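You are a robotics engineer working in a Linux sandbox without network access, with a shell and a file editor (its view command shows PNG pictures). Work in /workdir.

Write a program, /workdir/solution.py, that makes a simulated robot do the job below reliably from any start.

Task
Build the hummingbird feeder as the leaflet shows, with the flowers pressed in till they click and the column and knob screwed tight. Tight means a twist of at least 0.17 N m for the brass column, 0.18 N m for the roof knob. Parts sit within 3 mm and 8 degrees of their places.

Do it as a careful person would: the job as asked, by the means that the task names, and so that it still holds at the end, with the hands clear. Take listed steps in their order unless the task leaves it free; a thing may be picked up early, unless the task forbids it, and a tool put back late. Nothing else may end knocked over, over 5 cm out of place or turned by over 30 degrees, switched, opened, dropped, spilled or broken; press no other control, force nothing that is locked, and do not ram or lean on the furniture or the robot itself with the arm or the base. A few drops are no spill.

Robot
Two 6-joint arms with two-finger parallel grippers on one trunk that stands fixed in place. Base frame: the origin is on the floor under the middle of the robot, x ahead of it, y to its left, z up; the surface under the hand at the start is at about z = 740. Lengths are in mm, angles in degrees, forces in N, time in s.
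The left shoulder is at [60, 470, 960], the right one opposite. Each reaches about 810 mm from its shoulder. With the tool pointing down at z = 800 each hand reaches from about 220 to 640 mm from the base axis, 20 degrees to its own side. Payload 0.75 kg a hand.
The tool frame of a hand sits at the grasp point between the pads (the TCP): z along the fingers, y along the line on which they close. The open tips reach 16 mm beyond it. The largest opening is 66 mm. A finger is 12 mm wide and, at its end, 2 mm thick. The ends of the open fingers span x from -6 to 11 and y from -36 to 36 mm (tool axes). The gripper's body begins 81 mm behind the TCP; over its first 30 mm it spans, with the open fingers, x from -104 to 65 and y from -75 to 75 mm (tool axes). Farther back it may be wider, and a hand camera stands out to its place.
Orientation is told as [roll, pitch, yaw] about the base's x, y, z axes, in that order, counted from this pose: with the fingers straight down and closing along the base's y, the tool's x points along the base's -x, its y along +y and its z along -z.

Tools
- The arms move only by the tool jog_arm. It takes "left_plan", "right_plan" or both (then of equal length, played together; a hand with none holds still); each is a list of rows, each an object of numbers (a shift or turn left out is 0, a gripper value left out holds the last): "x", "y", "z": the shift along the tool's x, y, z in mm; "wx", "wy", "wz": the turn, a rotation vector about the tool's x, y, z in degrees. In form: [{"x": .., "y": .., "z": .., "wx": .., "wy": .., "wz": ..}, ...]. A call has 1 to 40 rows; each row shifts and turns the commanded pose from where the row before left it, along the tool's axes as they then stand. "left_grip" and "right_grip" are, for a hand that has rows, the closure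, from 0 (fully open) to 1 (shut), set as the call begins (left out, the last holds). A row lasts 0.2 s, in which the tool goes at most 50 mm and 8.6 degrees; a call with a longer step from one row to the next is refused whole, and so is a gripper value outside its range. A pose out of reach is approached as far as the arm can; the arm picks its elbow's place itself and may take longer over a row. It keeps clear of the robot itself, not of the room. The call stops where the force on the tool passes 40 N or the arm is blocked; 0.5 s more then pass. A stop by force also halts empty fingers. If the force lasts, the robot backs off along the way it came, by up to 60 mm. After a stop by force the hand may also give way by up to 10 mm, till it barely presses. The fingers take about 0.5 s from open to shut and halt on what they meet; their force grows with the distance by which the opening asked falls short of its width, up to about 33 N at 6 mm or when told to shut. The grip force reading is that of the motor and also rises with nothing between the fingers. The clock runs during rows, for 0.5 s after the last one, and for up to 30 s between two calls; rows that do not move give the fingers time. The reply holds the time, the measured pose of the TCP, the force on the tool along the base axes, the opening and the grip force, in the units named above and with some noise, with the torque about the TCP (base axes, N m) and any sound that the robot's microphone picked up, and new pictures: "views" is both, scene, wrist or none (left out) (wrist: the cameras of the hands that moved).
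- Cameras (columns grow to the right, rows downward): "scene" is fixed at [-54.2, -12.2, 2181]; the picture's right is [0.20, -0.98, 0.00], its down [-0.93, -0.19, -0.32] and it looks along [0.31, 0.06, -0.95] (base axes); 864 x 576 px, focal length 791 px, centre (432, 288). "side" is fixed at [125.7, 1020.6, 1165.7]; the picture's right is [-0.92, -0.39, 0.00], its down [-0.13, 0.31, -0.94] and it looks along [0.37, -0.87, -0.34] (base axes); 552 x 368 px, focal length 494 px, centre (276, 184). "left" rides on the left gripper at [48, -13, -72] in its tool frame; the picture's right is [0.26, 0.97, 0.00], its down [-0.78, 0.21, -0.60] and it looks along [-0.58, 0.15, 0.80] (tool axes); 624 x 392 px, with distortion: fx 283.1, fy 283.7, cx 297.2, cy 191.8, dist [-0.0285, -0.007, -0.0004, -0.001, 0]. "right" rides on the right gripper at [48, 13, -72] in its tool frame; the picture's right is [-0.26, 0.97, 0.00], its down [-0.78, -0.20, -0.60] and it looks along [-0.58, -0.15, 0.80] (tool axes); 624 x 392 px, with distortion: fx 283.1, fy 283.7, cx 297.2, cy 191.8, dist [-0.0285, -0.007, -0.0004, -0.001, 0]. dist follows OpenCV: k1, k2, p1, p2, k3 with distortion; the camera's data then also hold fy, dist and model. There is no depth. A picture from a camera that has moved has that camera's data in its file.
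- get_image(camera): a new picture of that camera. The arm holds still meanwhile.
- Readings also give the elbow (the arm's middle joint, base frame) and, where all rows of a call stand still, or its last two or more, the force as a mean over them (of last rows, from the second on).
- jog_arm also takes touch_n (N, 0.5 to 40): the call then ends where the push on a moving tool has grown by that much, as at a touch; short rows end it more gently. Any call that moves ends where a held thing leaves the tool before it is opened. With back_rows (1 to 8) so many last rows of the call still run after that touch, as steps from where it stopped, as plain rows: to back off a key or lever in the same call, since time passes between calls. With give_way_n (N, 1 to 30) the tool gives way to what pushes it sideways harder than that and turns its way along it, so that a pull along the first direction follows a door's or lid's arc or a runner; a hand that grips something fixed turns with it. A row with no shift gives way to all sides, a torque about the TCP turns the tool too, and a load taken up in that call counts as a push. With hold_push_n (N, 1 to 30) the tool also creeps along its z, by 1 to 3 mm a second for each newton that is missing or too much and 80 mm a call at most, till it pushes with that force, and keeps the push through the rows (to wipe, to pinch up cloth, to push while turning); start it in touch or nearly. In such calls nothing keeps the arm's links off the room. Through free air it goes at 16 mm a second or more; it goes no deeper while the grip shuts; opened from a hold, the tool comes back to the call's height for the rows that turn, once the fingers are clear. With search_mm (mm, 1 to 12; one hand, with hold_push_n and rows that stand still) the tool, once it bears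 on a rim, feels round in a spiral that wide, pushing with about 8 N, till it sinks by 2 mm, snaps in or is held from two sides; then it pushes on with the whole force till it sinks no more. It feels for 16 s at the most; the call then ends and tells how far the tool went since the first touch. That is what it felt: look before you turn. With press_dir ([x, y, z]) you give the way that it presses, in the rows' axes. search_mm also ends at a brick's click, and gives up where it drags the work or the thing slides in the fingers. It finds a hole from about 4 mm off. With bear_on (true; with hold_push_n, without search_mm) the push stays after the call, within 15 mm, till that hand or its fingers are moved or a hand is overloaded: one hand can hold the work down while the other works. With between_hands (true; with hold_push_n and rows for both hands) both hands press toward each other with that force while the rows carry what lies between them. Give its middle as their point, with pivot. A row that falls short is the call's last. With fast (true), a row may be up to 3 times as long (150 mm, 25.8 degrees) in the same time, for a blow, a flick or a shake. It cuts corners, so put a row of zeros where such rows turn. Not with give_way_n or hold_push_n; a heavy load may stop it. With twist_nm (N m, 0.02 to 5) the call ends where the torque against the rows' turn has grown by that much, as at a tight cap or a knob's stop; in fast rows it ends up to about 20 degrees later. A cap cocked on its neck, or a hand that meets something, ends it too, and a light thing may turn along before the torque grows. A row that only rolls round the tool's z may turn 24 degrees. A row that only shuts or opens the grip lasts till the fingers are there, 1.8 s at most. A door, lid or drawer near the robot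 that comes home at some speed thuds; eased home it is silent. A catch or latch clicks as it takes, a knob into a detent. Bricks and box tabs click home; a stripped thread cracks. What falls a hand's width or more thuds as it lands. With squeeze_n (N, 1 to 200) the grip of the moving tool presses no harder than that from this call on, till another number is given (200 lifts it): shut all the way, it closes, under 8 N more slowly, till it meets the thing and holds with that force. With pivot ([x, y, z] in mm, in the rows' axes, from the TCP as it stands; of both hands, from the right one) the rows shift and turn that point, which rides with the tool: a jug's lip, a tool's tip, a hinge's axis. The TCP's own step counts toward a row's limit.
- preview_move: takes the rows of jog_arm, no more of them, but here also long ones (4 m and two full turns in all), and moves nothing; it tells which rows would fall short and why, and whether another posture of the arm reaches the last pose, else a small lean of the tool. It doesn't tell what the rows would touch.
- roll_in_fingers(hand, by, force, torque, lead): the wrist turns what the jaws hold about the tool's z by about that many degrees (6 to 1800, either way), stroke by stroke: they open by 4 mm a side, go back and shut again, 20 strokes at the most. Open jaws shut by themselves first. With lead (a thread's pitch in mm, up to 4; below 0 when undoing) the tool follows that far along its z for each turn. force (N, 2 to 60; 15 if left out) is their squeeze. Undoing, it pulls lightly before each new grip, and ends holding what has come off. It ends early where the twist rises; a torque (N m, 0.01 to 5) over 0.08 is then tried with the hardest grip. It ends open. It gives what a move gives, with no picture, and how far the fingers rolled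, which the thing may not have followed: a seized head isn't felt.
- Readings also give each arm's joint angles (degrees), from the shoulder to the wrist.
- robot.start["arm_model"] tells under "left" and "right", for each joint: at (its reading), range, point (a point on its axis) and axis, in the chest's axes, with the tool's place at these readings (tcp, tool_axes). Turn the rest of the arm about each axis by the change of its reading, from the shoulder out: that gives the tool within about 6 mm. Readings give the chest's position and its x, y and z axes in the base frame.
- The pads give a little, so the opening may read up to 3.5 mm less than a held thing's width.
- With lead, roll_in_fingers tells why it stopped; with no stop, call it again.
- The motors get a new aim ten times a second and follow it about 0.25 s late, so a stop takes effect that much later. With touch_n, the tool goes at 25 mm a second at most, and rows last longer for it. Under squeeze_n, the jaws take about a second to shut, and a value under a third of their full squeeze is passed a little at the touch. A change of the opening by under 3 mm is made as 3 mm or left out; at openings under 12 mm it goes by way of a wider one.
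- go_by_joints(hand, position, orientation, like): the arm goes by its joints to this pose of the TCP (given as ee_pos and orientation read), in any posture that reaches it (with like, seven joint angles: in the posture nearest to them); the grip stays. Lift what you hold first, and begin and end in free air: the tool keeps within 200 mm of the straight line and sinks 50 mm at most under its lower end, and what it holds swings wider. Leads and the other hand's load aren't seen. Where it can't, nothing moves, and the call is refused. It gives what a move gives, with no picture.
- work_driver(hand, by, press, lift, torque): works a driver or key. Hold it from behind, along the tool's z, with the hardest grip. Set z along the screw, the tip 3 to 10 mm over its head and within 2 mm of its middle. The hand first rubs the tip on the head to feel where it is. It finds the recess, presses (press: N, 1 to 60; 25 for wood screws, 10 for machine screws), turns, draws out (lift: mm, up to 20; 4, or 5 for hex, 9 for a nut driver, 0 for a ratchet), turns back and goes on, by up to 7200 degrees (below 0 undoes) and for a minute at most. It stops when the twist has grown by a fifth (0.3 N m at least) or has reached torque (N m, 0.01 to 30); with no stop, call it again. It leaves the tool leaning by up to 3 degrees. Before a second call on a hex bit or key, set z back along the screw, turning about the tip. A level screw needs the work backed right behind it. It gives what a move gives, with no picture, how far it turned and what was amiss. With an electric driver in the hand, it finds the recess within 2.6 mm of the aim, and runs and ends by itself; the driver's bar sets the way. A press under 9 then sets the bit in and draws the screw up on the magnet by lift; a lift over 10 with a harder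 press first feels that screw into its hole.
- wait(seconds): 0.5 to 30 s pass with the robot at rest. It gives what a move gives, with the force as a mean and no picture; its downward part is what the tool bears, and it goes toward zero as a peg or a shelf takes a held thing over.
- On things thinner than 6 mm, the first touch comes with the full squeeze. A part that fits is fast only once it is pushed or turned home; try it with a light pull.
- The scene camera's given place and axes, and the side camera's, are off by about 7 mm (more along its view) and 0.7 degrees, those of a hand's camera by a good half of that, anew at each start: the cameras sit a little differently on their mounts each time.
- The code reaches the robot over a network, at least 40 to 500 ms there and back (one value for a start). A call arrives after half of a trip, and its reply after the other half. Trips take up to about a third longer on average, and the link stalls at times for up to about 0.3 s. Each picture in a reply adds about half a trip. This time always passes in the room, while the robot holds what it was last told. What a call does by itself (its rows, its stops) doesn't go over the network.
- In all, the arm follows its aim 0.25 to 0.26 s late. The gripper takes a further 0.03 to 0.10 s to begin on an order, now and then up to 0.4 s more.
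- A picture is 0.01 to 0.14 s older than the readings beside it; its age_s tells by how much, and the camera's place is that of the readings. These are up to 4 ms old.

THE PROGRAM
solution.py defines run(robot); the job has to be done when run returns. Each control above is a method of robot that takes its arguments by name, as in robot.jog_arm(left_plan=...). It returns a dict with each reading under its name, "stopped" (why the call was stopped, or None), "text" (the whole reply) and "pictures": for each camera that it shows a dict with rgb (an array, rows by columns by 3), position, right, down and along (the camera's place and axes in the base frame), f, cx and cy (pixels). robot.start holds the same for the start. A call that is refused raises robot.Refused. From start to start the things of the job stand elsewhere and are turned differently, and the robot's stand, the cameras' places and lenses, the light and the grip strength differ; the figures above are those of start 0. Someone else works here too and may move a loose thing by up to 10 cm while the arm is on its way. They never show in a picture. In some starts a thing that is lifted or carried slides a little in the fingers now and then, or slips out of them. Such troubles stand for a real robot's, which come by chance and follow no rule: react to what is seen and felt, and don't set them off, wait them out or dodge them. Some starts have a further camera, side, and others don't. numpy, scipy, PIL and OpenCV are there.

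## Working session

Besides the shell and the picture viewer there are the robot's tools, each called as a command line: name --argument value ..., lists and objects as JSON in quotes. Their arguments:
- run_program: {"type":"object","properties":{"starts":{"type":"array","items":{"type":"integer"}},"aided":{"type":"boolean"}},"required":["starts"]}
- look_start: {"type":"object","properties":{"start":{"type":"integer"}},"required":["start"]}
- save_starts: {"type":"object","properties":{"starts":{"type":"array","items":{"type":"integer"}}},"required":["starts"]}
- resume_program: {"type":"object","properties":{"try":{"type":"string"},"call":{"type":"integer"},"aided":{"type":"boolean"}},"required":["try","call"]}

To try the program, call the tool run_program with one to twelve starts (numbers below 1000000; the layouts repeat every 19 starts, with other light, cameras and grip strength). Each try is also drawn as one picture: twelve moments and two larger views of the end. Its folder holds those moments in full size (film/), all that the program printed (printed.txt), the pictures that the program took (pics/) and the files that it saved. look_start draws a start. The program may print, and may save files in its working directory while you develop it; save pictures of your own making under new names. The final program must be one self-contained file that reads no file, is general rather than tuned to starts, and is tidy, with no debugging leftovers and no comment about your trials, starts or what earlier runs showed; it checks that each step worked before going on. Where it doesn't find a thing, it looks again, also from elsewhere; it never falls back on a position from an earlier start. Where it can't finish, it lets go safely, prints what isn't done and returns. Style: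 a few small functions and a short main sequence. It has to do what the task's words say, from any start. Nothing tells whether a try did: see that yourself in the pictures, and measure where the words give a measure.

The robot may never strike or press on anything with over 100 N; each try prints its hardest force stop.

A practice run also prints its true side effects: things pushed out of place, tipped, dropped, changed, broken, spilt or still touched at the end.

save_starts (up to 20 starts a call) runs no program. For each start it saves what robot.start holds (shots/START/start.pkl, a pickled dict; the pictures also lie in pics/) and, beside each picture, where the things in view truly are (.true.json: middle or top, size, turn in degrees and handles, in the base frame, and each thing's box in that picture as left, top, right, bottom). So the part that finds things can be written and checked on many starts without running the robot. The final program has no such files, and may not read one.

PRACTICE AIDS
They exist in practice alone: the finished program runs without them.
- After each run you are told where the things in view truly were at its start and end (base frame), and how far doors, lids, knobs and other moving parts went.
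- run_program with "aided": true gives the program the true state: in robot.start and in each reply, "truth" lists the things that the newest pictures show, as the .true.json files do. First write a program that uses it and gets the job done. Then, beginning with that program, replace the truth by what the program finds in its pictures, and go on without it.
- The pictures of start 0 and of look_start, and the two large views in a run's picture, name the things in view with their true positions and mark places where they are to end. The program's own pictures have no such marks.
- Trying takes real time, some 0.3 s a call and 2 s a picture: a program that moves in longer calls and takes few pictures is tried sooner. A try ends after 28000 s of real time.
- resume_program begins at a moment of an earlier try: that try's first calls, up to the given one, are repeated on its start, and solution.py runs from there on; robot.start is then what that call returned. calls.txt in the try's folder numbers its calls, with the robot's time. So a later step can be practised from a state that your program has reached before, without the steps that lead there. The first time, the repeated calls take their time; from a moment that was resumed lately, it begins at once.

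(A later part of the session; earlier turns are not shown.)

```bash
cd /workdir; cat src/c_arm.py src/d_parts.py
```

```text
from b_vision import *  # BUILD


# ---------------------------------------------------------------- moving an arm

FINE = np.array([.04, .06, .06, .15, .1, .3])  # joint errors too small to chase
STIFFNESS = np.array([2.3, 4.8, 5.5, 1.8, 2.8, .5])  # of the joints, in N m a degree
OPEN = 66.0
PAD = pose([3.5, 0, 8])  # the middle of the gripping pads, in the tool's frame


def box(xs, ys, zs):
    axes = [np.linspace(low, high, 2 + int((high - low) / 22)) for low, high in (xs, ys, zs)]
    return np.array(list(itertools.product(*axes)))


BODY = np.concatenate([box((-30, 34), (-75, 75), (-130, -81)), box((-104, -30), (-25, 25), (-160, -100)),
                       box((34, 68), (-22, 22), (-100, -70)), box((-30, 30), (-35, 35), (-230, -130))])
FINGER_POINTS = np.concatenate([line(np.array(FINGER[0][k], float), np.array(FINGER[0][k + 4], float), 8)[:, :3] for k in range(4)]
                               + [line(np.array([3.5, 2, 16]), np.array([-5, 28, -50]), 8)[:, :3], *FINGER])


def fingers(width):
    return np.concatenate(both_fingers(FINGER_POINTS, width))


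class Arm:
    """One arm: where it truly is, and commands that allow for its joints' friction."""

    def __init__(self, robot, side):
        self.robot, self.side, self.other = robot, side, None
        self.shoulder = np.array([60, 470 if side == 'left' else -470, 960.])
        self.errors = np.zeros(15)  # of the six joints, the camera's mount and the shoulder's place
        self.balance = np.ones(3)  # of the camera's colours
        self.q = self.aim = np.array([0, 0, 90, 0, 90, 0.])
        self.slack = np.zeros(6)
        self.read(robot.start)
        self.forget_aim()
        self.stated_mount = inv(forward(self.shoulder, self.q)) @ camera_pose(robot.start['pictures'][side])
        self.load = self.hold = None  # the part in the hand and its pose in the tool's frame
        self.latched = False  # whether the last thing heard was a part snapping in, not popping out

    def tool(self, q=None):
        return forward(self.shoulder + self.errors[12:], (self.q if q is None else q) + self.errors[:6])

    def mount(self):
        return self.stated_mount @ untwist(self.errors[6:12])

    def solve(self, T, near=None):
        return backward(self.shoulder + self.errors[12:], T, self.q if near is None else near) - self.errors[:6]

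    def reach_left(self, T):
        return STRETCH - norm(T[:3, 3] - HAND * T[:3, 2] - self.shoulder - self.errors[12:])

    def friction(self, q):
        """How far each joint trails its command."""
        return np.array([.2, max(.4, .003 * (norm(forward(0 * UP, q)[:2, 3]) - 120)), .3, .2, .25, .25])

    def read(self, reply):
        turn = Rotation.from_euler('xyz', reply[self.side + '_orientation'], degrees=True).as_matrix()
        rough = np.delete(reply[self.side + '_joint angles'], 2) * np.where([1, 0, 0, 1, 0, 1], -np.sign(self.shoulder[1]), 1)
        self.note_joints(backward(self.shoulder, pose(reply[self.side + '_ee_pos'], turn) @ DOWN, rough))
        self.width, self.reply = reply[self.side + '_width'], reply

    def note_joints(self, q):
        self.slack, self.q = np.clip(self.slack - (q - self.q), -self.friction(q), self.friction(q)), q

    def call(self, control, **options):
        try:
            reply = getattr(self.robot, control)(**options)
        except self.robot.Refused as refusal:
            self.forget_aim()
            raise Trouble(f'the robot refused: {refusal}')
        if self.side + '_ee_pos' in reply:
            self.read(reply)
            self.other.read(reply)
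        self.robot.note(self, reply)  # DEV
        for sound in re.findall(r'\b(snap|click|pop)\b', reply['text']):
            self.latched = sound != 'pop'
        return reply

    def forget_aim(self):
        """To be called when the robot has set the command to where the hand is."""
        self.aim, self.slack = self.q, np.zeros(6)

    def rows_to(self, aim):
        """The rows that take the command to these joint angles."""
        A, B = forward(self.shoulder, self.aim), forward(self.shoulder, aim)
        x = twist(inv(A) @ B)
        n = 1 + int(max(norm(x[:3]) / 45, norm(x[3:]) / 8))
        stops = [untwist(x * k / n) for k in range(n + 1)]
        self.aim, self.slack = aim, self.slack + aim - self.aim
        return [dict(zip(('x', 'y', 'z', 'wx', 'wy', 'wz'), twist(inv(C) @ D).tolist())) for C, D in zip(stops, stops[1:])]

    def sag(self):
        """By how much the command leads the joints, other than for friction or for a hard push."""
        force = np.array(self.force())
        return self.aim - self.q - self.slack + self.yielding(force * (1 - 12 / max(12, norm(force))))

    def follow(self, goals, gain=1.0, **options):
        """Takes the joints through these angles, each command leading its goal by the friction."""
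        rows, last, lead, sag = [], self.q, self.slack, self.sag()
        for goal in goals:
            way = goal - last
            needed = .8 * self.friction(goal) * np.tanh(way / FINE)
            lead = np.where((np.abs(way) > FINE) & (lead * np.sign(way) > np.abs(needed)), lead, needed)
            rows += self.rows_to(last + gain * way + sag + lead)
            last = goal
        driven = np.ptp([self.q, *goals], axis=0) > 2 * FINE
        self.jog(rows, **options)
        if self.aim is not self.q:  # a joint that went farther than meant has taken up its slack all the same
            self.slack = self.slack + (lead - self.slack) * (driven & ((lead - self.slack) * lead > 0)) * [.5, 1, .5, .5, .5, .5]

    def push(self, shift=(0, 0, 0), turn=(0, 0, 0), step=10.0, **options):
        """Shifts and turns the command in the base's axes, however the hand follows."""
        A = self.tool(self.aim)
        B = pose(A[:3, 3] + shift, turn) @ pose(turn=A[:3, :3])
        return self.jog([row for T in between(A, B, step) for row in self.rows_to(self.solve(T, self.aim))], **options)

    def yielding(self, force):
        """By how much the joints' command has to lead for the tip to exert a force."""
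        travel = np.array([self.tip(self.tool(self.q + np.degrees(e) / 1000)) for e in np.eye(6)]) - self.tip(self.tool())
        return travel @ force / STIFFNESS

    def steer(self, aim):
        """Eases the command over to these joint angles."""
        self.jog([row for step in np.linspace(self.aim, aim, 4)[1:] for row in self.rows_to(step)])

    def press(self, force):
        """Presses straight down by so many newtons more, giving way to a hard push from the side."""
        side = np.array(self.force()[:2])
        self.steer(self.aim + self.yielding(np.r_[.4 * side * (1 - 9 / max(9, norm(side))), -force]))

    def roll(self, angle, **options):
        """Turns the last joint alone, clockwise as the hand sees it."""
        n = 1 + int(abs(angle) / (12 if options else 22))
        self.aim = self.aim + np.eye(6)[5] * angle
        self.jog([{'wz': float(angle / n)}] * n, **options)

    def force(self):
        return self.reply[self.side + '_wrist_force']

    def squeezing(self):
        return self.reply[self.side + '_finger_force'] > 7

    def twist(self):
        """The torque that resists such a turn."""
        return -forward(self.shoulder, self.q)[:3, 2] @ self.reply[self.side + '_moment']

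    def jog(self, rows, opening=None, **options):
        """Plays rows."""
        if opening is not None:
            options[self.side + '_grip'] = float(np.clip(1 - opening / OPEN, 0, 1))
        for k in range(0, len(rows), 40):
            reply = self.call('jog_arm', **{self.side + '_plan': rows[k:k + 40]}, **options)
            if reply['stopped'] or 'short' in reply['text'] or 'hold_push_n' in options:
                self.robot.remarks(reply) and print('  jog:', self.side, self.robot.remarks(reply)[:260])  # DEV
                self.forget_aim()
            if reply['stopped'] and not {'twist_nm', 'touch_n'} & set(options):
                raise Trouble(f"the {self.side} hand was stopped: {reply['stopped']}")

    def move(self, T, step=30.0, **options):
        """Goes straight to a pose of the tool."""
        goals = [self.q]
        for P in between(self.tool(), T, step):
            goals.append(self.solve(P, goals[-1]))
        self.follow(goals[1:], **options)

    def tip(self, T):
        """Where the load's origin, or else the middle of the pads, is with the tool at T."""
        return (T @ (self.hold if self.load else PAD))[:3, 3]

    def miss(self, T):
        """The shift of the tip and the turn, in the base's axes, by which the tool is off a pose."""
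        now = self.tool()
        return np.r_[self.tip(now) - self.tip(T), twist(now @ inv(T))[3:]]

    def settle(self, T, across=.8, height=2.0, tries=6):
        """Corrects until the tip is this near to its place, or until something is in the way; returns the miss."""
        lag = lambda: self.tool(self.aim - self.slack)[:3, 3] - self.tool()[:3, 3]
        start = lag()
        for _ in range(tries):
            miss = self.miss(T)
            near = norm(miss[:2]) < across and abs(miss[2]) < height and norm(miss[3:]) < across + .3
            landed = miss[2] > height and self.force()[2] > 9
            if near or landed or norm(lag() - start) > 15 and norm(miss[:3]) > 2:
                break
            self.follow([self.solve(T)], gain=.75)
        return self.miss(T)[:3]

    def grip(self, opening, squeeze=200):
        self.jog([{}], opening=opening, squeeze_n=squeeze)

    def look(self):
        view = View(self, self.call('get_image', camera=self.side)['pictures'][self.side])
        view.other_hand = finger_lumps(self.other.width) + [Lump(BODY)], self.other.tool()
        self.note_joints(view.q)
        return view

    def points(self, q, whole=True):
        """Points all over the forearm and the hand, in the base frame; the whole includes the fingers and the load."""
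        T = self.tool(q)
        elbow = self.shoulder + apply(spin('z', q[0]) @ spin('y', q[1]), ELBOW)
        points = [apply(T, BODY), line(elbow, apply(T, -HAND * UP), 8)[:, :3] - 25 * UP]
        if whole:
            points += [apply(T, fingers(self.width))]
            points += [apply(T @ self.hold, self.load.kind.skin)] if self.load else []
        return np.concatenate(points)
from c_arm import *  # BUILD


# ---------------------------------------------------------------- the parts

class Kind:
    """A sort of part: its shape (origin in the middle of the underside), symmetry, colour, the height and width at
    which it is gripped, the tilts at which it can lie, and the turns that bring a pair of its faces across y."""

    def __init__(self, name, solids, sides, colour, grip, width, tilts=(0,), faces=None):
        self.name, self.solids, self.sides, self.colour = name, solids, sides, np.array(colour, float)
        self.grip, self.width, self.tilts = grip, width, tilts
        self.faces = faces or np.arange(0, 360, 360 / (sides or 24))
        self.lying = next((tilt for tilt in tilts if tilt), 0)
        self.skin, self.core = np.concatenate([solid.skin for solid in solids]), np.concatenate([solid.core for solid in solids])
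        self.height, self.radius = self.skin[:, 2].max(), norm(self.skin[:, :2], axis=1).max()
        self.small = self.radius < 20
        self.sheens = (0, 25, 55) if colour[0] > 170 else (0,)  # the white that the bright, glossy parts may reflect

    def with_flower(self, port):
        solids = [Solid(8, 5, 8, 17, '', at=port), Solid(14, 17, 14, 20, '', at=port)]
        return Kind(self.name, self.solids + solids, self.sides, self.colour, self.grip, self.width)

    def resting(self, tilt, yaw):
        """A pose on the table, with the middle of the part over the origin."""
        T = spin('z', yaw) @ spin('y', tilt) @ lift(-self.height / 2)
        return lift(TABLE - apply(T, self.skin)[:, 2].min()) @ T


def hub(bottom, top):
    return Solid(13, bottom, 13, top, 'tw', 4, hole=Solid(6.6, -1, 6.6, top, 't', 4))


def cup(radius, bottom, top):
    return Solid(radius, bottom, radius, top, 'bt', hole=Solid(radius - 3.2, 4.5, radius - 3.2, top, 't'))


def petal(at):
    solid = Solid(5.4, 24, 4.3, 26.6, 'bt', at=at)
    solid.fixed = solid.fixed[(solid.fixed[:, :2] - at) @ at > 0]
    return solid


PORTS = [(43, 0), (0, 43), (-43, 0), (0, -43)]
SPOKES = [Placed(Solid(2.5, 13, 2.5, 72, 'w', 4), lift(2.3) @ spin('z', angle) @ spin('y', 90)) for angle in (0, 90, 180, 270)]
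POST, STUD = 152, 169.5
FOOT = Kind('foot', [Solid(59.6, 0, 59.6, 11.5, 'bt'), Solid(6, 11.5, 6, POST, 'tw', 4), Solid(3.6, POST, 3.6, STUD, 'tw')], 4, (58, 82, 29), 102, 12)
MOAT = Kind('ant moat', [Solid(35, 0, 35, 3.8, ''), cup(40, 3.8, 18), hub(4, 34)], 4, (14, 45, 58), 28, 26)
SPACER = Kind('spacer', [Solid(15, 0, 15, 34, hole=Solid(8.8, -1, 8.8, 34, 't'))], 0, (150, 110, 40), 26, 30, (0, 90))
PERCH = Kind('perch ring', [Solid(78.5, 2.5, 78.5, 3, 't', hole=Solid(72.3, -1, 72.3, 3, 't')), hub(0, 20), *SPOKES], 4, (40, 32, 14), 16, 26)
BASIN = Kind('basin', [cup(61.4, 0, 28), hub(4, 28)], 4, (152, 127, 80), 22, 26)
COVER = Kind('cover', [Solid(63, 0, 63, 5, 'bt'), hub(5, 20)] + [Solid(4.5, 2, 4.5, 5, 't', at=at) for at in PORTS], 4, (186, 44, 10), 16, 26)
ROOF = Kind('roof', [Solid(67.7, 0, 67.7, 3, 'bt'), Solid(67.7, 3, 13, 21, ''), Solid(13, 21, 13, 34, hole=Solid(4.5, 0, 4.5, 34, 't'))], 0, (48, 132, 63), 31, 26)
FLOWER = Kind('flower', [Solid(3.6, 0, 3.6, 12, 'bw'), Solid(8, 12, 8, 24, 'bw'), *map(petal, ring(9, 0, 6)[:, :2]),
                         Solid(4, 26, 4, 27, 't', hole=Solid(1.5, 26, 1.5, 27, 't'))], 6, (225, 168, 42), 25, 27, (0, 65, 180), range(15, 360, 30))
COLUMN = Kind('column', [Solid(11, 0, 11, 56, sides=6), Solid(4, 0, 4, 9, 'b'), Solid(3.5, 56, 3.3, 83.3, 'tw')], 6, (180, 120, 8), 27, 23, (90, 0), range(30, 360, 60))
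KNOB = Kind('knob', [Solid(8.8, 0, 8.8, 6, 'bw'), Solid(13.2, 6, 13.2, 17, sides=8), Solid(13.2, 17, 1.9, 30, 't', 8)], 8, (200, 46, 20), 14, 27, (0, 90, 139))
KINDS = [FOOT, MOAT, PERCH, BASIN, COVER, ROOF, SPACER, COLUMN, KNOB] + 4 * [FLOWER]


class Part:
    def __init__(self, kind, T):
        self.kind, self.pose = kind, T
        self.level = 0  # its height in the feeder
        self.handle = None  # the height and width of a place to grip other than the usual one

    @contextlib.contextmanager
    def held_at(self, *handle):
        self.handle = handle
        try:
            yield
        finally:
            self.handle = None

    @property
    def upturned(self):
        return self.kind is FLOWER and lean(self.pose) > 160

    @property
    def grip(self):
        return self.handle[0] if self.handle else 11 if self.upturned else self.kind.grip

    @property
    def width(self):
        return self.handle[1] if self.handle else 15 if self.upturned else self.kind.width

    def grasp(self, tilt):
        """A pose of the tool in the part's frame, with the fingers closing along y."""
        return lift(self.grip) @ spin('y', -tilt) @ DOWN @ inv(PAD)

    def points(self):
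        return apply(self.pose, self.kind.skin)

    def middle(self):
        return apply(self.pose, UP * self.kind.height / 2)
```

```bash
cd /workdir; cat src/f_job.py src/e_paths.py
```

```text
from e_paths import *  # BUILD


# ---------------------------------------------------------------- knowing where things are

SURVEY = [((400, -30), 20, 0, 0), ((490, 70), 27, 28, 55), ((340, 110), 20, -90, -60), ((400, 200), 18, 75, 100), ((520, 260), 27, -22, -30),
          ((350, 330), -10, 0, -100), ((450, 400), 24, -65, 40), ((500, 500), 21, 45, -45), ((360, 500), -8, 0, 10)]


class Job:
    """The arms, and what is known of the table: the parts, loose or built into the feeder, and what else stands there."""

    def __init__(self, robot):
        self.robot = robot
        self.arms = left, right = Arm(robot, 'left'), Arm(robot, 'right')
        left.other, right.other = right, left
        self.loose, self.built, self.clutter = [], [], np.zeros((1, 3))
        self.foot = self.busy = None  # busy is the part that was last reached for
        self.site = np.zeros(2)
        self.edge, self.wall, self.floor = 300.0, 590.0, 915.0
        self.slot = []  # where the busy part is to go: poses up its post or hole and on top of that, in the foot's frame
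        self.flowers = []  # the poses of those that have clicked, in the cover's frame
        self.failed = []  # poses of the tool from which a step went wrong

    def travel(self, arm, T, **options):
        for _ in range(3):
            if np.abs(arm.sag()).max() > 1.7:
                print('  rebase', arm.side, arm.sag().round(1))  # DEV
                arm.aim = arm.q + arm.slack
            arm.follow(Room(self, arm).way(T), **options)
            if norm(arm.miss(T)[:3]) < 25:
                return
            print('  travel miss', arm.miss(T).round())  # DEV
        raise Trouble(f'the {arm.side} hand did not get there')

    def park(self, arm):
        T = heading(arm, (330, .9 * arm.shoulder[1], 1020))
        if norm(arm.miss(T)) > 40:
            self.travel(arm, T)

    def look_at(self, arm, point, distance, tilts, side=0):
        """A view of a point from this arm, in a list that is empty if it can't get there."""
        for T in vantages(self, arm, point, distance, tilts, side):
            with contextlib.suppress(NoWay):
                self.travel(arm, T)
                return [arm.look()]
        print('  no view from', arm.side)  # DEV
        return []

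    def watch(self, arm, point):
        """Views of a point from two sides."""
        return [view for side in (-45, 45) for view in self.look_at(arm, point, 120, [45, 55], side)]

    def survey(self, offset=0):
        """Views of the whole table."""
        views = []
        for arm in self.arms:
            self.park(arm.other)
            side = np.sign(arm.shoulder[1])
            for (x, y), tilt, swing, roll in SURVEY:
                T = facing(arm, (x - offset, side * (y + offset), TABLE), 270, tilt, side * swing, side * roll)
                while Room(self, arm).gap(apply(T, fingers(OPEN))) < 30:
                    T = T @ lift(-20)
                self.travel(arm, T)
                views.append(arm.look())
        return views

    def take_stock(self, views):
        """Finds all the parts, and sets the heights so that they stand on the table."""
        parts = search(KINDS, views)
        if len(parts) < len(KINDS):
            return False
        sag = np.median([part.pose[2, 3] for part in parts if part.kind.radius > 30]) - TABLE
        for arm in self.arms:
            arm.errors[14] -= sag
        for view in views:
            view.locate()
        for part in parts:
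            part.pose = lift(-sag) @ part.pose
        self.foot, self.built, self.loose = parts[0], parts[:1], parts[1:]
        self.clutter, self.floor = clutter(views, parts), CRUISE
        self.edge = min(part.middle()[0] for part in parts) - 20
        self.wall = max(part.points()[:, 0].max() for part in parts) + 20
        return True

    def covered(self):
        """Whether the parts leave no place to grip the post."""
        return len(self.built) > 3

    def on_site(self):
        """Whether the foot stands where the feeder is to be built, and while it can be turned, with a corner of its post ahead."""
        return norm(self.foot.pose[:2, 3] - self.site) < 12 and (self.covered() or abs(wrap(bearing(self.foot.pose[:, 0]) - 45, 90)) < 20)

    def beside(self):
        """The loose parts other than those that rest on the feeder."""
        return [part for part in self.loose if norm((part.middle() - self.foot.middle())[:2]) > FOOT.radius + 2]

    def badly_placed(self):
        """Whether the feeder has got too far from the shoulders, or too near to a loose part."""
        here = self.foot.pose[:2, 3]
        near, far = sorted(norm(here - arm.shoulder[:2]) for arm in self.arms)
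        cramped = any(leeway(self, part.kind, part.middle()[:2], here[None]) < -22 for part in self.beside())
        return cramped or near > (534 if self.covered() else 526) or far > 710

    def next_part(self, kind):
        """The loose part of this kind that is nearest to the feeder."""
        return min((part for part in self.loose if part.kind is kind), key=lambda part: norm(part.middle() - self.foot.middle()))

    def line_up(self, shift=HERE):
        """Sets the feeder's parts upright on one axis, each at its level; gives them as one shape."""
        x, y = (shift @ self.foot.pose)[:2, 3]
        for part in self.built:
            part.pose = pose([x, y, TABLE + part.level], bearing((shift @ part.pose)[:, 0]) * UP)
        return [Placed(solid, part.pose) for part in self.built for solid in part.kind.solids]

    def track(self, views, play=1.0, reach=7):
        """Corrects the poses of the feeder's parts and of the load, as the hand of the first view sees them; gives their scores.

        The unknowns are the load's slip, the feeder's move, the error of each further view, and each part's play on the post.
        """
        arm, count = views[0].arm, len(self.built)
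        load = [(arm.load.kind.solids, views[0].tool @ arm.hold)] if arm.load else []
        tools = [view.tool if view.arm is arm else view.other_hand[1] for view in views]
        feeder = self.line_up(scan(self.line_up(), HERE, views, shifts(reach), load)[1])
        axis = lift(self.built[-1].level) @ pose(self.foot.pose[:3, 3])

        def place(x):
            (slip, *moves), own = x[:-4 * count].reshape(-1, 6), x[-4 * count:].reshape(-1, 4)
            whole, *errors = (axis @ untwist(move) @ inv(axis) for move in moves)
            poses = [whole @ part.pose @ pose(play[:3], spin('z', play[3])[:3, :3]) for part, play in zip(self.built, own)]
            holds = [PAD @ untwist(slip) @ inv(PAD) @ arm.hold for _ in load]
            return [[error @ T for T in poses + [tool @ hold for hold in holds]] for error, tool in zip([HERE] + errors, tools)]

        def solve(x, *moves):
            start = x + np.concatenate([np.zeros(6), *map(twist, moves), np.zeros(4 * count)])
            return adjust([part.kind.solids for part in self.built] + [solids for solids, T in load], views, place, spread, start=start)

        spread = ([1, .4, 1, .5, 1.5, .5] + [3, 3, 1.5, .2, .2, 1.5] + [2, 2, 1.5, .25, .25, .25] * len(views[1:])
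                  + [.25, .25, .3, 6] + [.25, .25, .3, 2.5] * (count - 1))
        spread[-2] = play
        fits = [solve(0, *[HERE] * len(views))]
        if views[1:]:
            fits.append(solve(0, HERE, *(scan(feeder, HERE, [view], sideways(view, 6), load)[1] for view in views[1:])))
        if views[1:] and load:
            x = max(fits, key=first)[2]
            off = scan(load[0][0], [poses[-1] for poses in place(x)[1:]], views[1:], shifts(6, (0, 1, 2)))[1]
            fits.append(solve(x, inv(off), *[off] * len(views[1:])))
        _, scores, x = max(fits, key=first)
        print('  track', np.round([f[0] for f in fits], 2), x[6:12], 'other', *[x[6 * k + 6:6 * k + 9] for k in range(1, len(views))], 'hold', x[:6] if load else '', 'top', x[-4:].round(1), scores)  # DEV
        if scores[:count].max() < .44:
            raise Trouble('the feeder is not where it was')
        x[3 - 4 * count] = 0  # the post's edges tell little about the foot's turn
        poses = place(x)[0]
        for part, T in zip(self.built, poses):
            part.pose = T
        if load:
            arm.hold = inv(views[0].tool) @ poses[-1]
        return scores

    def track_turned(self, views):
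        """The same, after the topmost part has been turned."""
        self.line_up()
        top = self.built[-1]
        if top.kind.sides > 4:
            yaws = turned(top.pose, 4 * top.kind.sides)[:4]
            top.pose = max((fit(top.kind.solids, T, T, views[:1], [1.5, 1.5, 1.5, .2, .2, 6]) for T in yaws), key=first)[1]
        return self.track(views, play=2)

    def check_top(self, views):
        """Makes sure that the topmost part is at its level."""
        score, top = self.track_turned(views)[-1], self.built[-1]
        print('  top', round(score, 2), round(colour_match(top.kind, top.pose, views), 2), (top.pose[2, 3] - self.foot.pose[2, 3] - top.level).round(1))  # DEV
        if not convincing(score, .3, top.kind, top.pose, views) or top.pose[2, 3] - self.foot.pose[2, 3] - top.level > 3:
            raise Trouble(f'the {top.kind.name} does not sit at its place')

    def add(self, part, level, views):
        """Counts a part as built in, if it is seen to be at its level."""
        self.built.append(part)
        part.level = level
        try:
            self.check_top(views)
        except Trouble:
            self.built.pop()
            raise
        self.loose.remove(part)

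    def engaged(self, T):
        """Whether the busy part, at this pose, is on its post or in its hole."""
        return any(norm((self.foot.pose @ place - T)[:3, 3]) < 4.5 for place in self.slot[:-1]) and lean(T) < 15

    def views_round(self, point, distance, angles):
        """Views of a point from each arm that is near enough, at these tilts and swings."""
        views = []
        for arm in self.arms:
            if not arm.load and (arm.other.load or norm((point - arm.shoulder)[:2]) < 760):
                self.park(arm.other)
                views += [view for tilt, side in angles for view in self.look_at(arm, point, distance, [tilt, tilt + 10], side)]
        if not views:
            raise Trouble('no hand gets a view')
        return views

    def find_feeder(self):
        """Looks for the feeder round where it was."""
        views, solids = self.views_round(self.foot.middle(), 230, [(35, -25), (35, 25)]), self.line_up()
        near = [pose([x, y, 0]) for x, y in itertools.product(range(-120, 121, 24), repeat=2)]
        near = sorted(((score, shift @ T) for T in near for score, shift in [scan(solids, T, views, shifts(15))]), key=first)[-3:]
        axis = self.foot.pose
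        score, shift = max((fit(solids, T @ axis @ spin('z', yaw) @ inv(axis), T @ axis, views, [5, 5, .1, .1, .1, 8], sigmas=(5, 4, 3, 2, 1.5, 1, 1))
                            for score, T in near for yaw in range(-30, 31, 15)), key=first)
        print('  found feeder', (shift @ axis)[:3, 3], twist(shift)[5].round(), round(score, 2))  # DEV
        if score > .35 and np.abs(twist(inv(axis) @ shift @ axis)).max() > 6:
            self.line_up(shift)
        self.track(views)

    def doubt(self, part):
        """The score that a find has to reach: more where something stood all along that may look like it."""
        free = min(cKDTree(self.clutter[:, :2]).query(part.middle()[:2])[0], self.wall + 20 - part.middle()[0])
        return np.interp(free, (4, 12), (.6, .4 if part.kind.small else .52))

    def spot(self, part, views):
        """The pose of a part in these views, if they show it: where it was, in its slot, on the table, or astray on the cover."""
        for view in views:
            view.screen = self.line_up()
        score, T = max((either_way(part.kind, T, views) for T in [part.pose] + [self.foot.pose @ T for T in self.slot]), key=first)
        print('  as expected?', round(score, 2), T[:3, 3])  # DEV
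        if score > (.45 if self.engaged(T) else .55):
            return T
        others = [other for other in self.loose if other is not part and part.kind.small]
        found = search([part.kind], views, others + self.built, least=self.doubt)
        print('  table', [(round(s, 2), p.middle().round()) for s, p in search.options])  # DEV
        cover = next((other for other in self.built if other.kind.name == 'cover'), None)
        if cover and part.kind.small and not found:
            flowers = [Part(FLOWER, cover.pose @ seat) for seat in self.flowers]
            found = [stray for stray in search([part.kind], views, others + flowers, cover.level + 5, lambda stray: .48)
                     if norm((stray.middle() - cover.middle())[:2]) < cover.kind.radius]
        print('  found', [(p.kind.name, p.pose[:3, 3], round(lean(p.pose)), round(p.score, 2)) for p in found],)  # DEV
        return lift(max(0, TABLE - 1 - found[0].points()[:, 2].min())) @ found[0].pose if found else None

    def find(self, part):
        """Looks for a part round where it was last, round the feeder, and all over the table."""
        places = [part.middle()] * int(norm((part.middle() - self.foot.middle())[:2]) > 60) + [self.built[-1].middle()]
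        close = (self.views_round(place, 200, [(0, 0), (30, -45), (30, 45)]) for place in places)
        for views in itertools.chain(close, map(self.survey, (0, 20))):
            self.shots = views  # DEV
            T = self.spot(part, views)
            if T is not None:
                part.pose = T
                return
        raise Trouble(f'the {part.kind.name} is nowhere to be seen')
from d_search import *  # BUILD


# ---------------------------------------------------------------- finding a way

USUAL = np.array([0, 0, 90, 0, 60, 0])
CRUISE = 800.0  # the loose parts are lower than this


def heading(arm, point, tilt=0.0, swing=0.0, roll=0.0):
    """The tool at a point: tilted from straight down to point away from the shoulder, swung sideways, rolled about itself."""
    point = np.array(point, float)
    return pose(point) @ spin('z', bearing(point - arm.shoulder) + swing) @ spin('y', -tilt) @ DOWN @ spin('z', roll + swing)


def facing(arm, point, distance, *angles):
    """The pose from which the hand's camera sees a point well."""
    return heading(arm, point, *angles) @ pose([.3 * distance, 0, -distance])


def steady(q):
    """Whether the wrist is well away from being straight and from the shoulder's axis, where small moves take large turns."""
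    wrist = apply(forward(0 * UP, q), -HAND * UP)
    return q[4] > 15 and abs(q[3]) < 100 and norm(wrist[:2]) > 110


def strain(arm, T):
    """How awkward a pose is for an arm: 0 if it is easy, infinite if it is out of reach."""
    spare = arm.reach_left(T)
    if spare < 7 or T[2, 2] > -.3:
        return np.inf
    q = arm.solve(T, USUAL)
    if (q < LOWEST).any() or (q > HIGHEST).any() or not steady(q):
        return np.inf
    return max(0, 45 - spare) ** 2 / 60 + max(0, 35 - q[4]) + max(0, abs(q[5]) - 60) / 10 + max(0, abs(q[3]) - 45) / 10


class Room:
    """What a moving hand has to keep away from."""

    def __init__(self, job, arm, but=None):
        self.arm, self.wall, self.floor, self.failed = arm, job.wall, job.floor, job.failed
        self.things = cKDTree(np.concatenate([job.clutter] + [part.points() for part in job.loose + job.built if part not in (arm.load, arm.other.load, but)]))
        self.partner = cKDTree(arm.other.points(arm.other.q))

    def gap(self, points, most=60):
        return min(most, self.things.query(points, distance_upper_bound=most)[0].min())

    def wall_gap(self, points):
        """The room left to the leaflets, which lean back, and to the robot's stand."""
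        x, z = points[:, 0], points[:, 2]
        return min((self.wall + .25 * (z - TABLE) - x).min(), np.maximum(x - 200, z - 880).min())

    def gaps(self, points):
        """The room left to the things, the other arm, the floor of this move and the walls."""
        return np.array([self.gap(points), min(90, self.partner.query(points, distance_upper_bound=90)[0].min()) - 25,
                         points[:, 2].min() - self.floor, self.wall_gap(points)])

    def hardship(self, T, width, above):
        """How awkward and how cramped it is for the hand to come down to a pose, and whether that has failed before."""
        cost = strain(self.arm, T)
        if cost == np.inf:
            return cost
        tips, body = apply(T, fingers(width)), self.arm.points(self.arm.solve(T, USUAL), whole=False)
        swept = np.concatenate([body] + [apply(P, BODY) for P in (T @ lift(-60), lift(above) @ T)])
        near = [min(self.gap(points, 26), points[:, 2].min() - TABLE + spare) for points, spare in ((tips, 9), (swept, 5))]
        return (max(cost, strain(self.arm, lift(above) @ T)) + 1.5 * max(0, 11 - near[0]) ** 2 + .2 * max(0, 26 - near[1]) ** 2
                + .2 * max(0, 10 - self.wall_gap(body)) ** 2 + 25 * sum(norm((T - F) * [70, 70, 70, 1]) < 25 for F in self.failed))

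    def raised(self, T, height, pull):
        """A pose at this height over T, drawn toward the shoulder as far as the reach demands and by `pull` more."""
        T = lift(max(0, height - T[2, 3])) @ T
        wrist = T[:3, 3] - HAND * T[:3, 2] - self.arm.shoulder
        excess = norm(wrist[:2]) - np.sqrt((STRETCH - 15) ** 2 - wrist[2] ** 2)
        return pose(-unit(wrist * [1, 1, 0]) * (max(0, excess) + pull)) @ T

    def way(self, goal):
        """Joint angles that lead from where the arm is to a pose."""
        arm, start, found = self.arm, self.arm.tool(), []
        if arm.reach_left(goal) < 0 or goal[2, 2] > -.2:
            raise NoWay(f'the {arm.side} hand does not reach that far')
        end = arm.solve(goal, USUAL)
        if self.gap(arm.points(end, whole=False)) < 7:
            raise NoWay(f'no room for the {arm.side} hand')
        ends = np.minimum(self.gaps(arm.points(arm.q)), self.gaps(arm.points(end))) - 2
        for pulls, height in itertools.product(((0, 0), (0, 80), (80, 0), (90, 90), (180, 180)), (0, 880, 940, 1000, 1060, 1120)):
            over = [self.raised(T, height, pull) for T, pull in zip((start, goal), pulls)]
            stops = [arm.q, arm.solve(over[0]), arm.solve(over[1], end), end]
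            if (height or any(pulls)) and not all(map(steady, stops[1:3])):
                continue
            path = [q for a, b in zip(stops, stops[1:]) for q in np.linspace(a, b, 2 + int(np.abs((b - a) * [1, 1, 1, .5, .5, .4]).max() / 3))[1:]]
            away = [min(norm((arm.tool(q) - T)[:3, 3]) for T in (start, goal)) for q in path]
            gaps = np.array([self.gaps(arm.points(q)) for q in path])
            spare = (gaps - np.minimum(25, ends + np.outer(np.minimum(np.array(away) / 6, 16), [1, 0, 0, 0]))).min()
            if spare >= 0:
                return path
            if (gaps > np.minimum(12, ends - 10)).all():
                found.append((spare - len(path) / 20, path))
        if not found:
            raise NoWay(f'no free way for the {arm.side} hand')
        return max(found, key=first)[1]


# ---------------------------------------------------------------- choosing grasps and places

TILTS = np.arange(-180, 180, 5)
RELAY = 40  # the cost of putting a part down to grip it anew


def turned(T, sides):
    return [T @ spin('z', angle) for angle in np.arange(0, 360, 360 / (sides or 24))]


def facets(kind, T):
    """A part's frame, turned about its axis in all the ways in which the fingers can close along y."""
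    if kind.lying and 25 < lean(T) < 160:
        return turned(T @ spin('z', bearing(T[2, :2])), 2)
    return [T @ spin('z', angle) for angle in kind.faces]


def lane(job, sites):
    """The foot's way from where it is to each of these sites."""
    now = job.foot.pose[:2, 3]
    return now + np.linspace(0, 1, 15)[:, None, None] * (sites - now)


def leeway(job, kind, spots, sites):
    """How much farther than needed a part at these spots is from the feeder at these sites, and from its way there."""
    to_site, to_lane = norm(spots - sites, axis=1), norm(spots - lane(job, sites), axis=2)
    size = max(kind.radius, kind.height / 2)
    needed = {MOAT: 105, SPACER: 110, PERCH: 146}.get(kind, 130 if kind.small else kind.radius + 86)
    return np.minimum(to_site - needed, to_lane.min(0) + 1 - np.minimum(size + 72, np.maximum(to_lane[0], size + 60)))


def building_site(job):
    """Where the feeder is best built: both hands reach it, one of them from straight above, and little is in the way."""
    sites = np.array([job.foot.pose[:2, 3], *itertools.product(np.arange(job.edge + 65, job.wall - 75, 5), range(-200, 201, 5))])
    far = np.array([norm(sites - arm.shoulder[:2], axis=1) for arm in job.arms])
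    room = cKDTree(job.clutter[:, :2]).query(lane(job, sites))[0]
    cost = (np.maximum(0, far.min(0) - 512) ** 2 / 8 + np.maximum(0, far.max(0) - 630) ** 2 / 100
            + norm((sites - sites[0]) * [5 if job.covered() else 1, 1], axis=1) / 10 + 3 * np.maximum(0, np.minimum(72, room[0]) - room.min(0)) ** 2)
    for part in job.beside():
        spare = leeway(job, part.kind, part.middle()[:2], sites)
        cost += np.where(spare < 0, 20 - 3 * spare if job.covered() else 20 if part.kind is FLOWER else 30, np.maximum(0, 15 - spare) / 2)
    print('  site', sites[0], '->', sites[cost.argmin()], far[:, cost.argmin()].round(), cost.min().round(), 'room', room[:, cost.argmin()].min().round())  # DEV
    return sites[cost.argmin()]


def free_places(job, part, tilt, step):
    """Poses in which a part can be put down at this tilt: for every step of its turn, two near each arm."""
    kind, places = part.kind, []
    others = cKDTree(np.concatenate([job.clutter] + [other.points() for other in job.loose + job.built if other is not part])[:, :2])
    spots = np.array(list(itertools.product(np.arange(job.edge, job.wall, 10), range(-450, 451, 10))))
    for T in (kind.resting(tilt, yaw) for yaw in range(0, 360, step)):
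        axis = spots[:, None] + apply(T, np.outer([.15, .5, .85], kind.height * UP))[:, :2]
        room = np.min([others.query(axis)[0], axis[..., 0] - job.edge + 8, job.wall - axis[..., 0] - 10], axis=(0, 2)) - kind.radius
        room = np.minimum(room, leeway(job, kind, spots, job.site[None]) + 5)
        for arm in job.arms:
            merit = np.minimum(room, 50) - norm(spots - job.site, axis=1) / 12 - np.maximum(0, norm(spots - arm.shoulder[:2], axis=1) - 500) / 4
            merit[room < 12] = -np.inf
            for _ in range(2 if tilt else 3):
                if merit.max() > -np.inf:
                    places.append(pose([*spots[merit.argmax()], 0]) @ T)
                    merit[norm(spots - spots[merit.argmax()], axis=1) < 80] = -np.inf
    return places


def rests(job, part, tilts):
    """Ways to put a part down at these tilts, each given as the frames in which it can be gripped there."""
    return [facets(part.kind, T) if tilt else turned(T, 12) for tilt in tilts for T in free_places(job, part, tilt, 45 if tilt else 360)]


def plan(job, part, goals, above, preference=lambda tilts: abs(tilts) / 5):
    """The arm to take a part with, the tool's poses for taking it and for delivering it, and whether that is at one of the goals.

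    If no grasp serves well both where the part lies and at a goal, it is first brought to a free place on the table.
    """
    kind, rooms = part.kind, [Room(job, arm, but=part) for arm in job.arms]

    def costs(frames, above):
        table = np.array([[[room.hardship(F @ part.grasp(tilt), part.width + 9, above) for F in frames] for tilt in TILTS] for room in rooms])
        return table.min(2), np.array(frames)[table.argmin(2)]

    (here, frames), (there, ends) = costs(facets(kind, part.pose), 40), costs(goals, above)
    there += preference(TILTS)
    routes = [(here + there, ends)]
    if (here + there).min() > here.min() + there.min() + RELAY and part in job.loose:
        stops = [costs(rest, 35) for rest in rests(job, part, {0, kind.lying * (lean(part.pose) > 25)})]
        onward = [(cost + there).min() for cost, stop in stops]
        onward = [min([last] + [(cost + other).min() + RELAY + rest for (other, _), rest in zip(stops, onward)]) for (cost, _), last in zip(stops, onward)]
        routes += [(here + cost + RELAY + rest, stop) for (cost, stop), rest in zip(stops, onward)]
    total, goals = min(routes, key=lambda route: route[0].min())
    best = np.unravel_index(total.argmin(), total.shape)
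    if total[best] > 400:
        raise Trouble(f'no way to grasp the {kind.name}')
    arm, grasp = job.arms[best[0]], part.grasp(TILTS[best[1]])
    print('  plan', kind.name, arm.side, 'tilt', TILTS[best[1]], 'final' if goals is ends else 'RELAY', goals[best][:3, 3].round(), 'cost %.0f here %.0f' % (total[best], here[best]))  # DEV
    return arm, frames[best] @ grasp, goals[best] @ grasp, goals is ends


def vantages(job, arm, point, distance, tilts, side):
    """The best poses from which this arm looks at a point, swung about so far to one side, with the hand clear of everything."""
    room, options = Room(job, arm), []
    for tilt, swing, back in itertools.product(tilts, range(-60, 61, 15), (0, 40, 90, 160, 250)):
        T = facing(arm, point, distance + back, tilt, swing, -swing)
        if strain(arm, T) < np.inf:
            options.append((strain(arm, T) + (swing - side) ** 2 / 80 + back / 3 + 2 * max(0, 30 - room.gaps(arm.points(arm.solve(T, USUAL))).min()), T))
    return [T for cost, T in sorted(options, key=first)[:6]]
```

```bash
cd /workdir; grep -l "pop" runs/0[3-5]*/calls.log | while read f; do echo $f; grep -n "pop" $f | cut -c1-220; done | head -60; cat fn.sh; sed -n 1,5p runs/050_start66/calls.log | cut -c1-600
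```

```text
runs/046_start21/calls.log
510:510 1064.5 jog_arm {'left_plan': 3} | [384.2, 124.9, 898.9] [3.6, -36.2, -84.8] [5.7, -4.6, 2.7] [-0.09, -0.25, 0.03] 26.2 32.9 | None heard: pop
runs/050_start66/calls.log
478:478 893.3 jog_arm {'right_plan': 1, 'squeeze_n': 200, 'right_grip': 0.0} | [417.2, 91.3, 908.7] [-2.7, 40.8, -142.1] [2.5, 4.6, 0.5] [-0.05, 0.03, -0.03] 66.0 0.0 | None heard: pop, pop
601:601 1213.7 jog_arm {'left_plan': 1, 'squeeze_n': 200, 'left_grip': 0.4424242424242425} | [412.3, 269.9, 764.8] [-1.7, 0.8, -44.1] [-2.1, 0.3, 2.8] [0.1, 0.14, -0.01] 36.7 0.0 | None heard: pop
c () 
{ 
    awk -v a=$2 -v b=$3 '$1>=a&&$1<=b' runs/$1/calls.log | sed 's/jog_arm//; s/right_//g; s/left_//g; s/| None//; s/None //g; s/, .squeeze_n.: 200//' | cut -c1-${4:-200}
}
q () 
{ 
    awk -v a=$2 -v b=$3 '$1>=a&&$1<=b{printf "%s %s q:",$1,$2; for(i=3;i<=8;i++) printf " %.0f",$i; printf "  aim:"; for(i=9;i<=14;i++) printf " %.0f",$i; print ""}' runs/$1/trace.txt
}
qq () 
{ 
    awk -v a=$2 -v b=$3 '$1>=a&&$1<=b{printf "%s %s q:",$1,$2; for(i=3;i<=8;i++) printf " %.2f",$i; printf "  lead:"; for(i=9;i<=14;i++) printf " %.2f",$i-$(i-6); printf "  F"; for(i=15;i<=17;i++) printf " %.0f",$i; print ""}' runs/$1/trace.txt
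}
1 2.5 jog_arm {'right_plan': 9} | [332.0, -421.7, 1018.9] [0.0, 0.3, 9.8] [2.7, 1.2, 0.8] [-0.01, 0.05, 0.01] 66.0 0.0 | None 
2 8.1 jog_arm {'left_plan': 25} | [305.7, 109.1, 963.8] [-0.4, -19.8, -55.6] [0.7, -2.2, -0.7] [0.06, 0.05, 0.0] 66.0 0.1 | None 
3 8.1 get_image {'camera': 'left'} | None None None None None None | None taken
4 11.8 jog_arm {'left_plan': 14} | [382.1, 180.9, 973.2] [26.4, -3.3, -98.5] [2.9, -2.0, 0.4] [0.01, 0.02, -0.02] 66.0 0.0 | None 
5 11.8 get_image {'camera': 'left'} | None None None None None None | None taken
```

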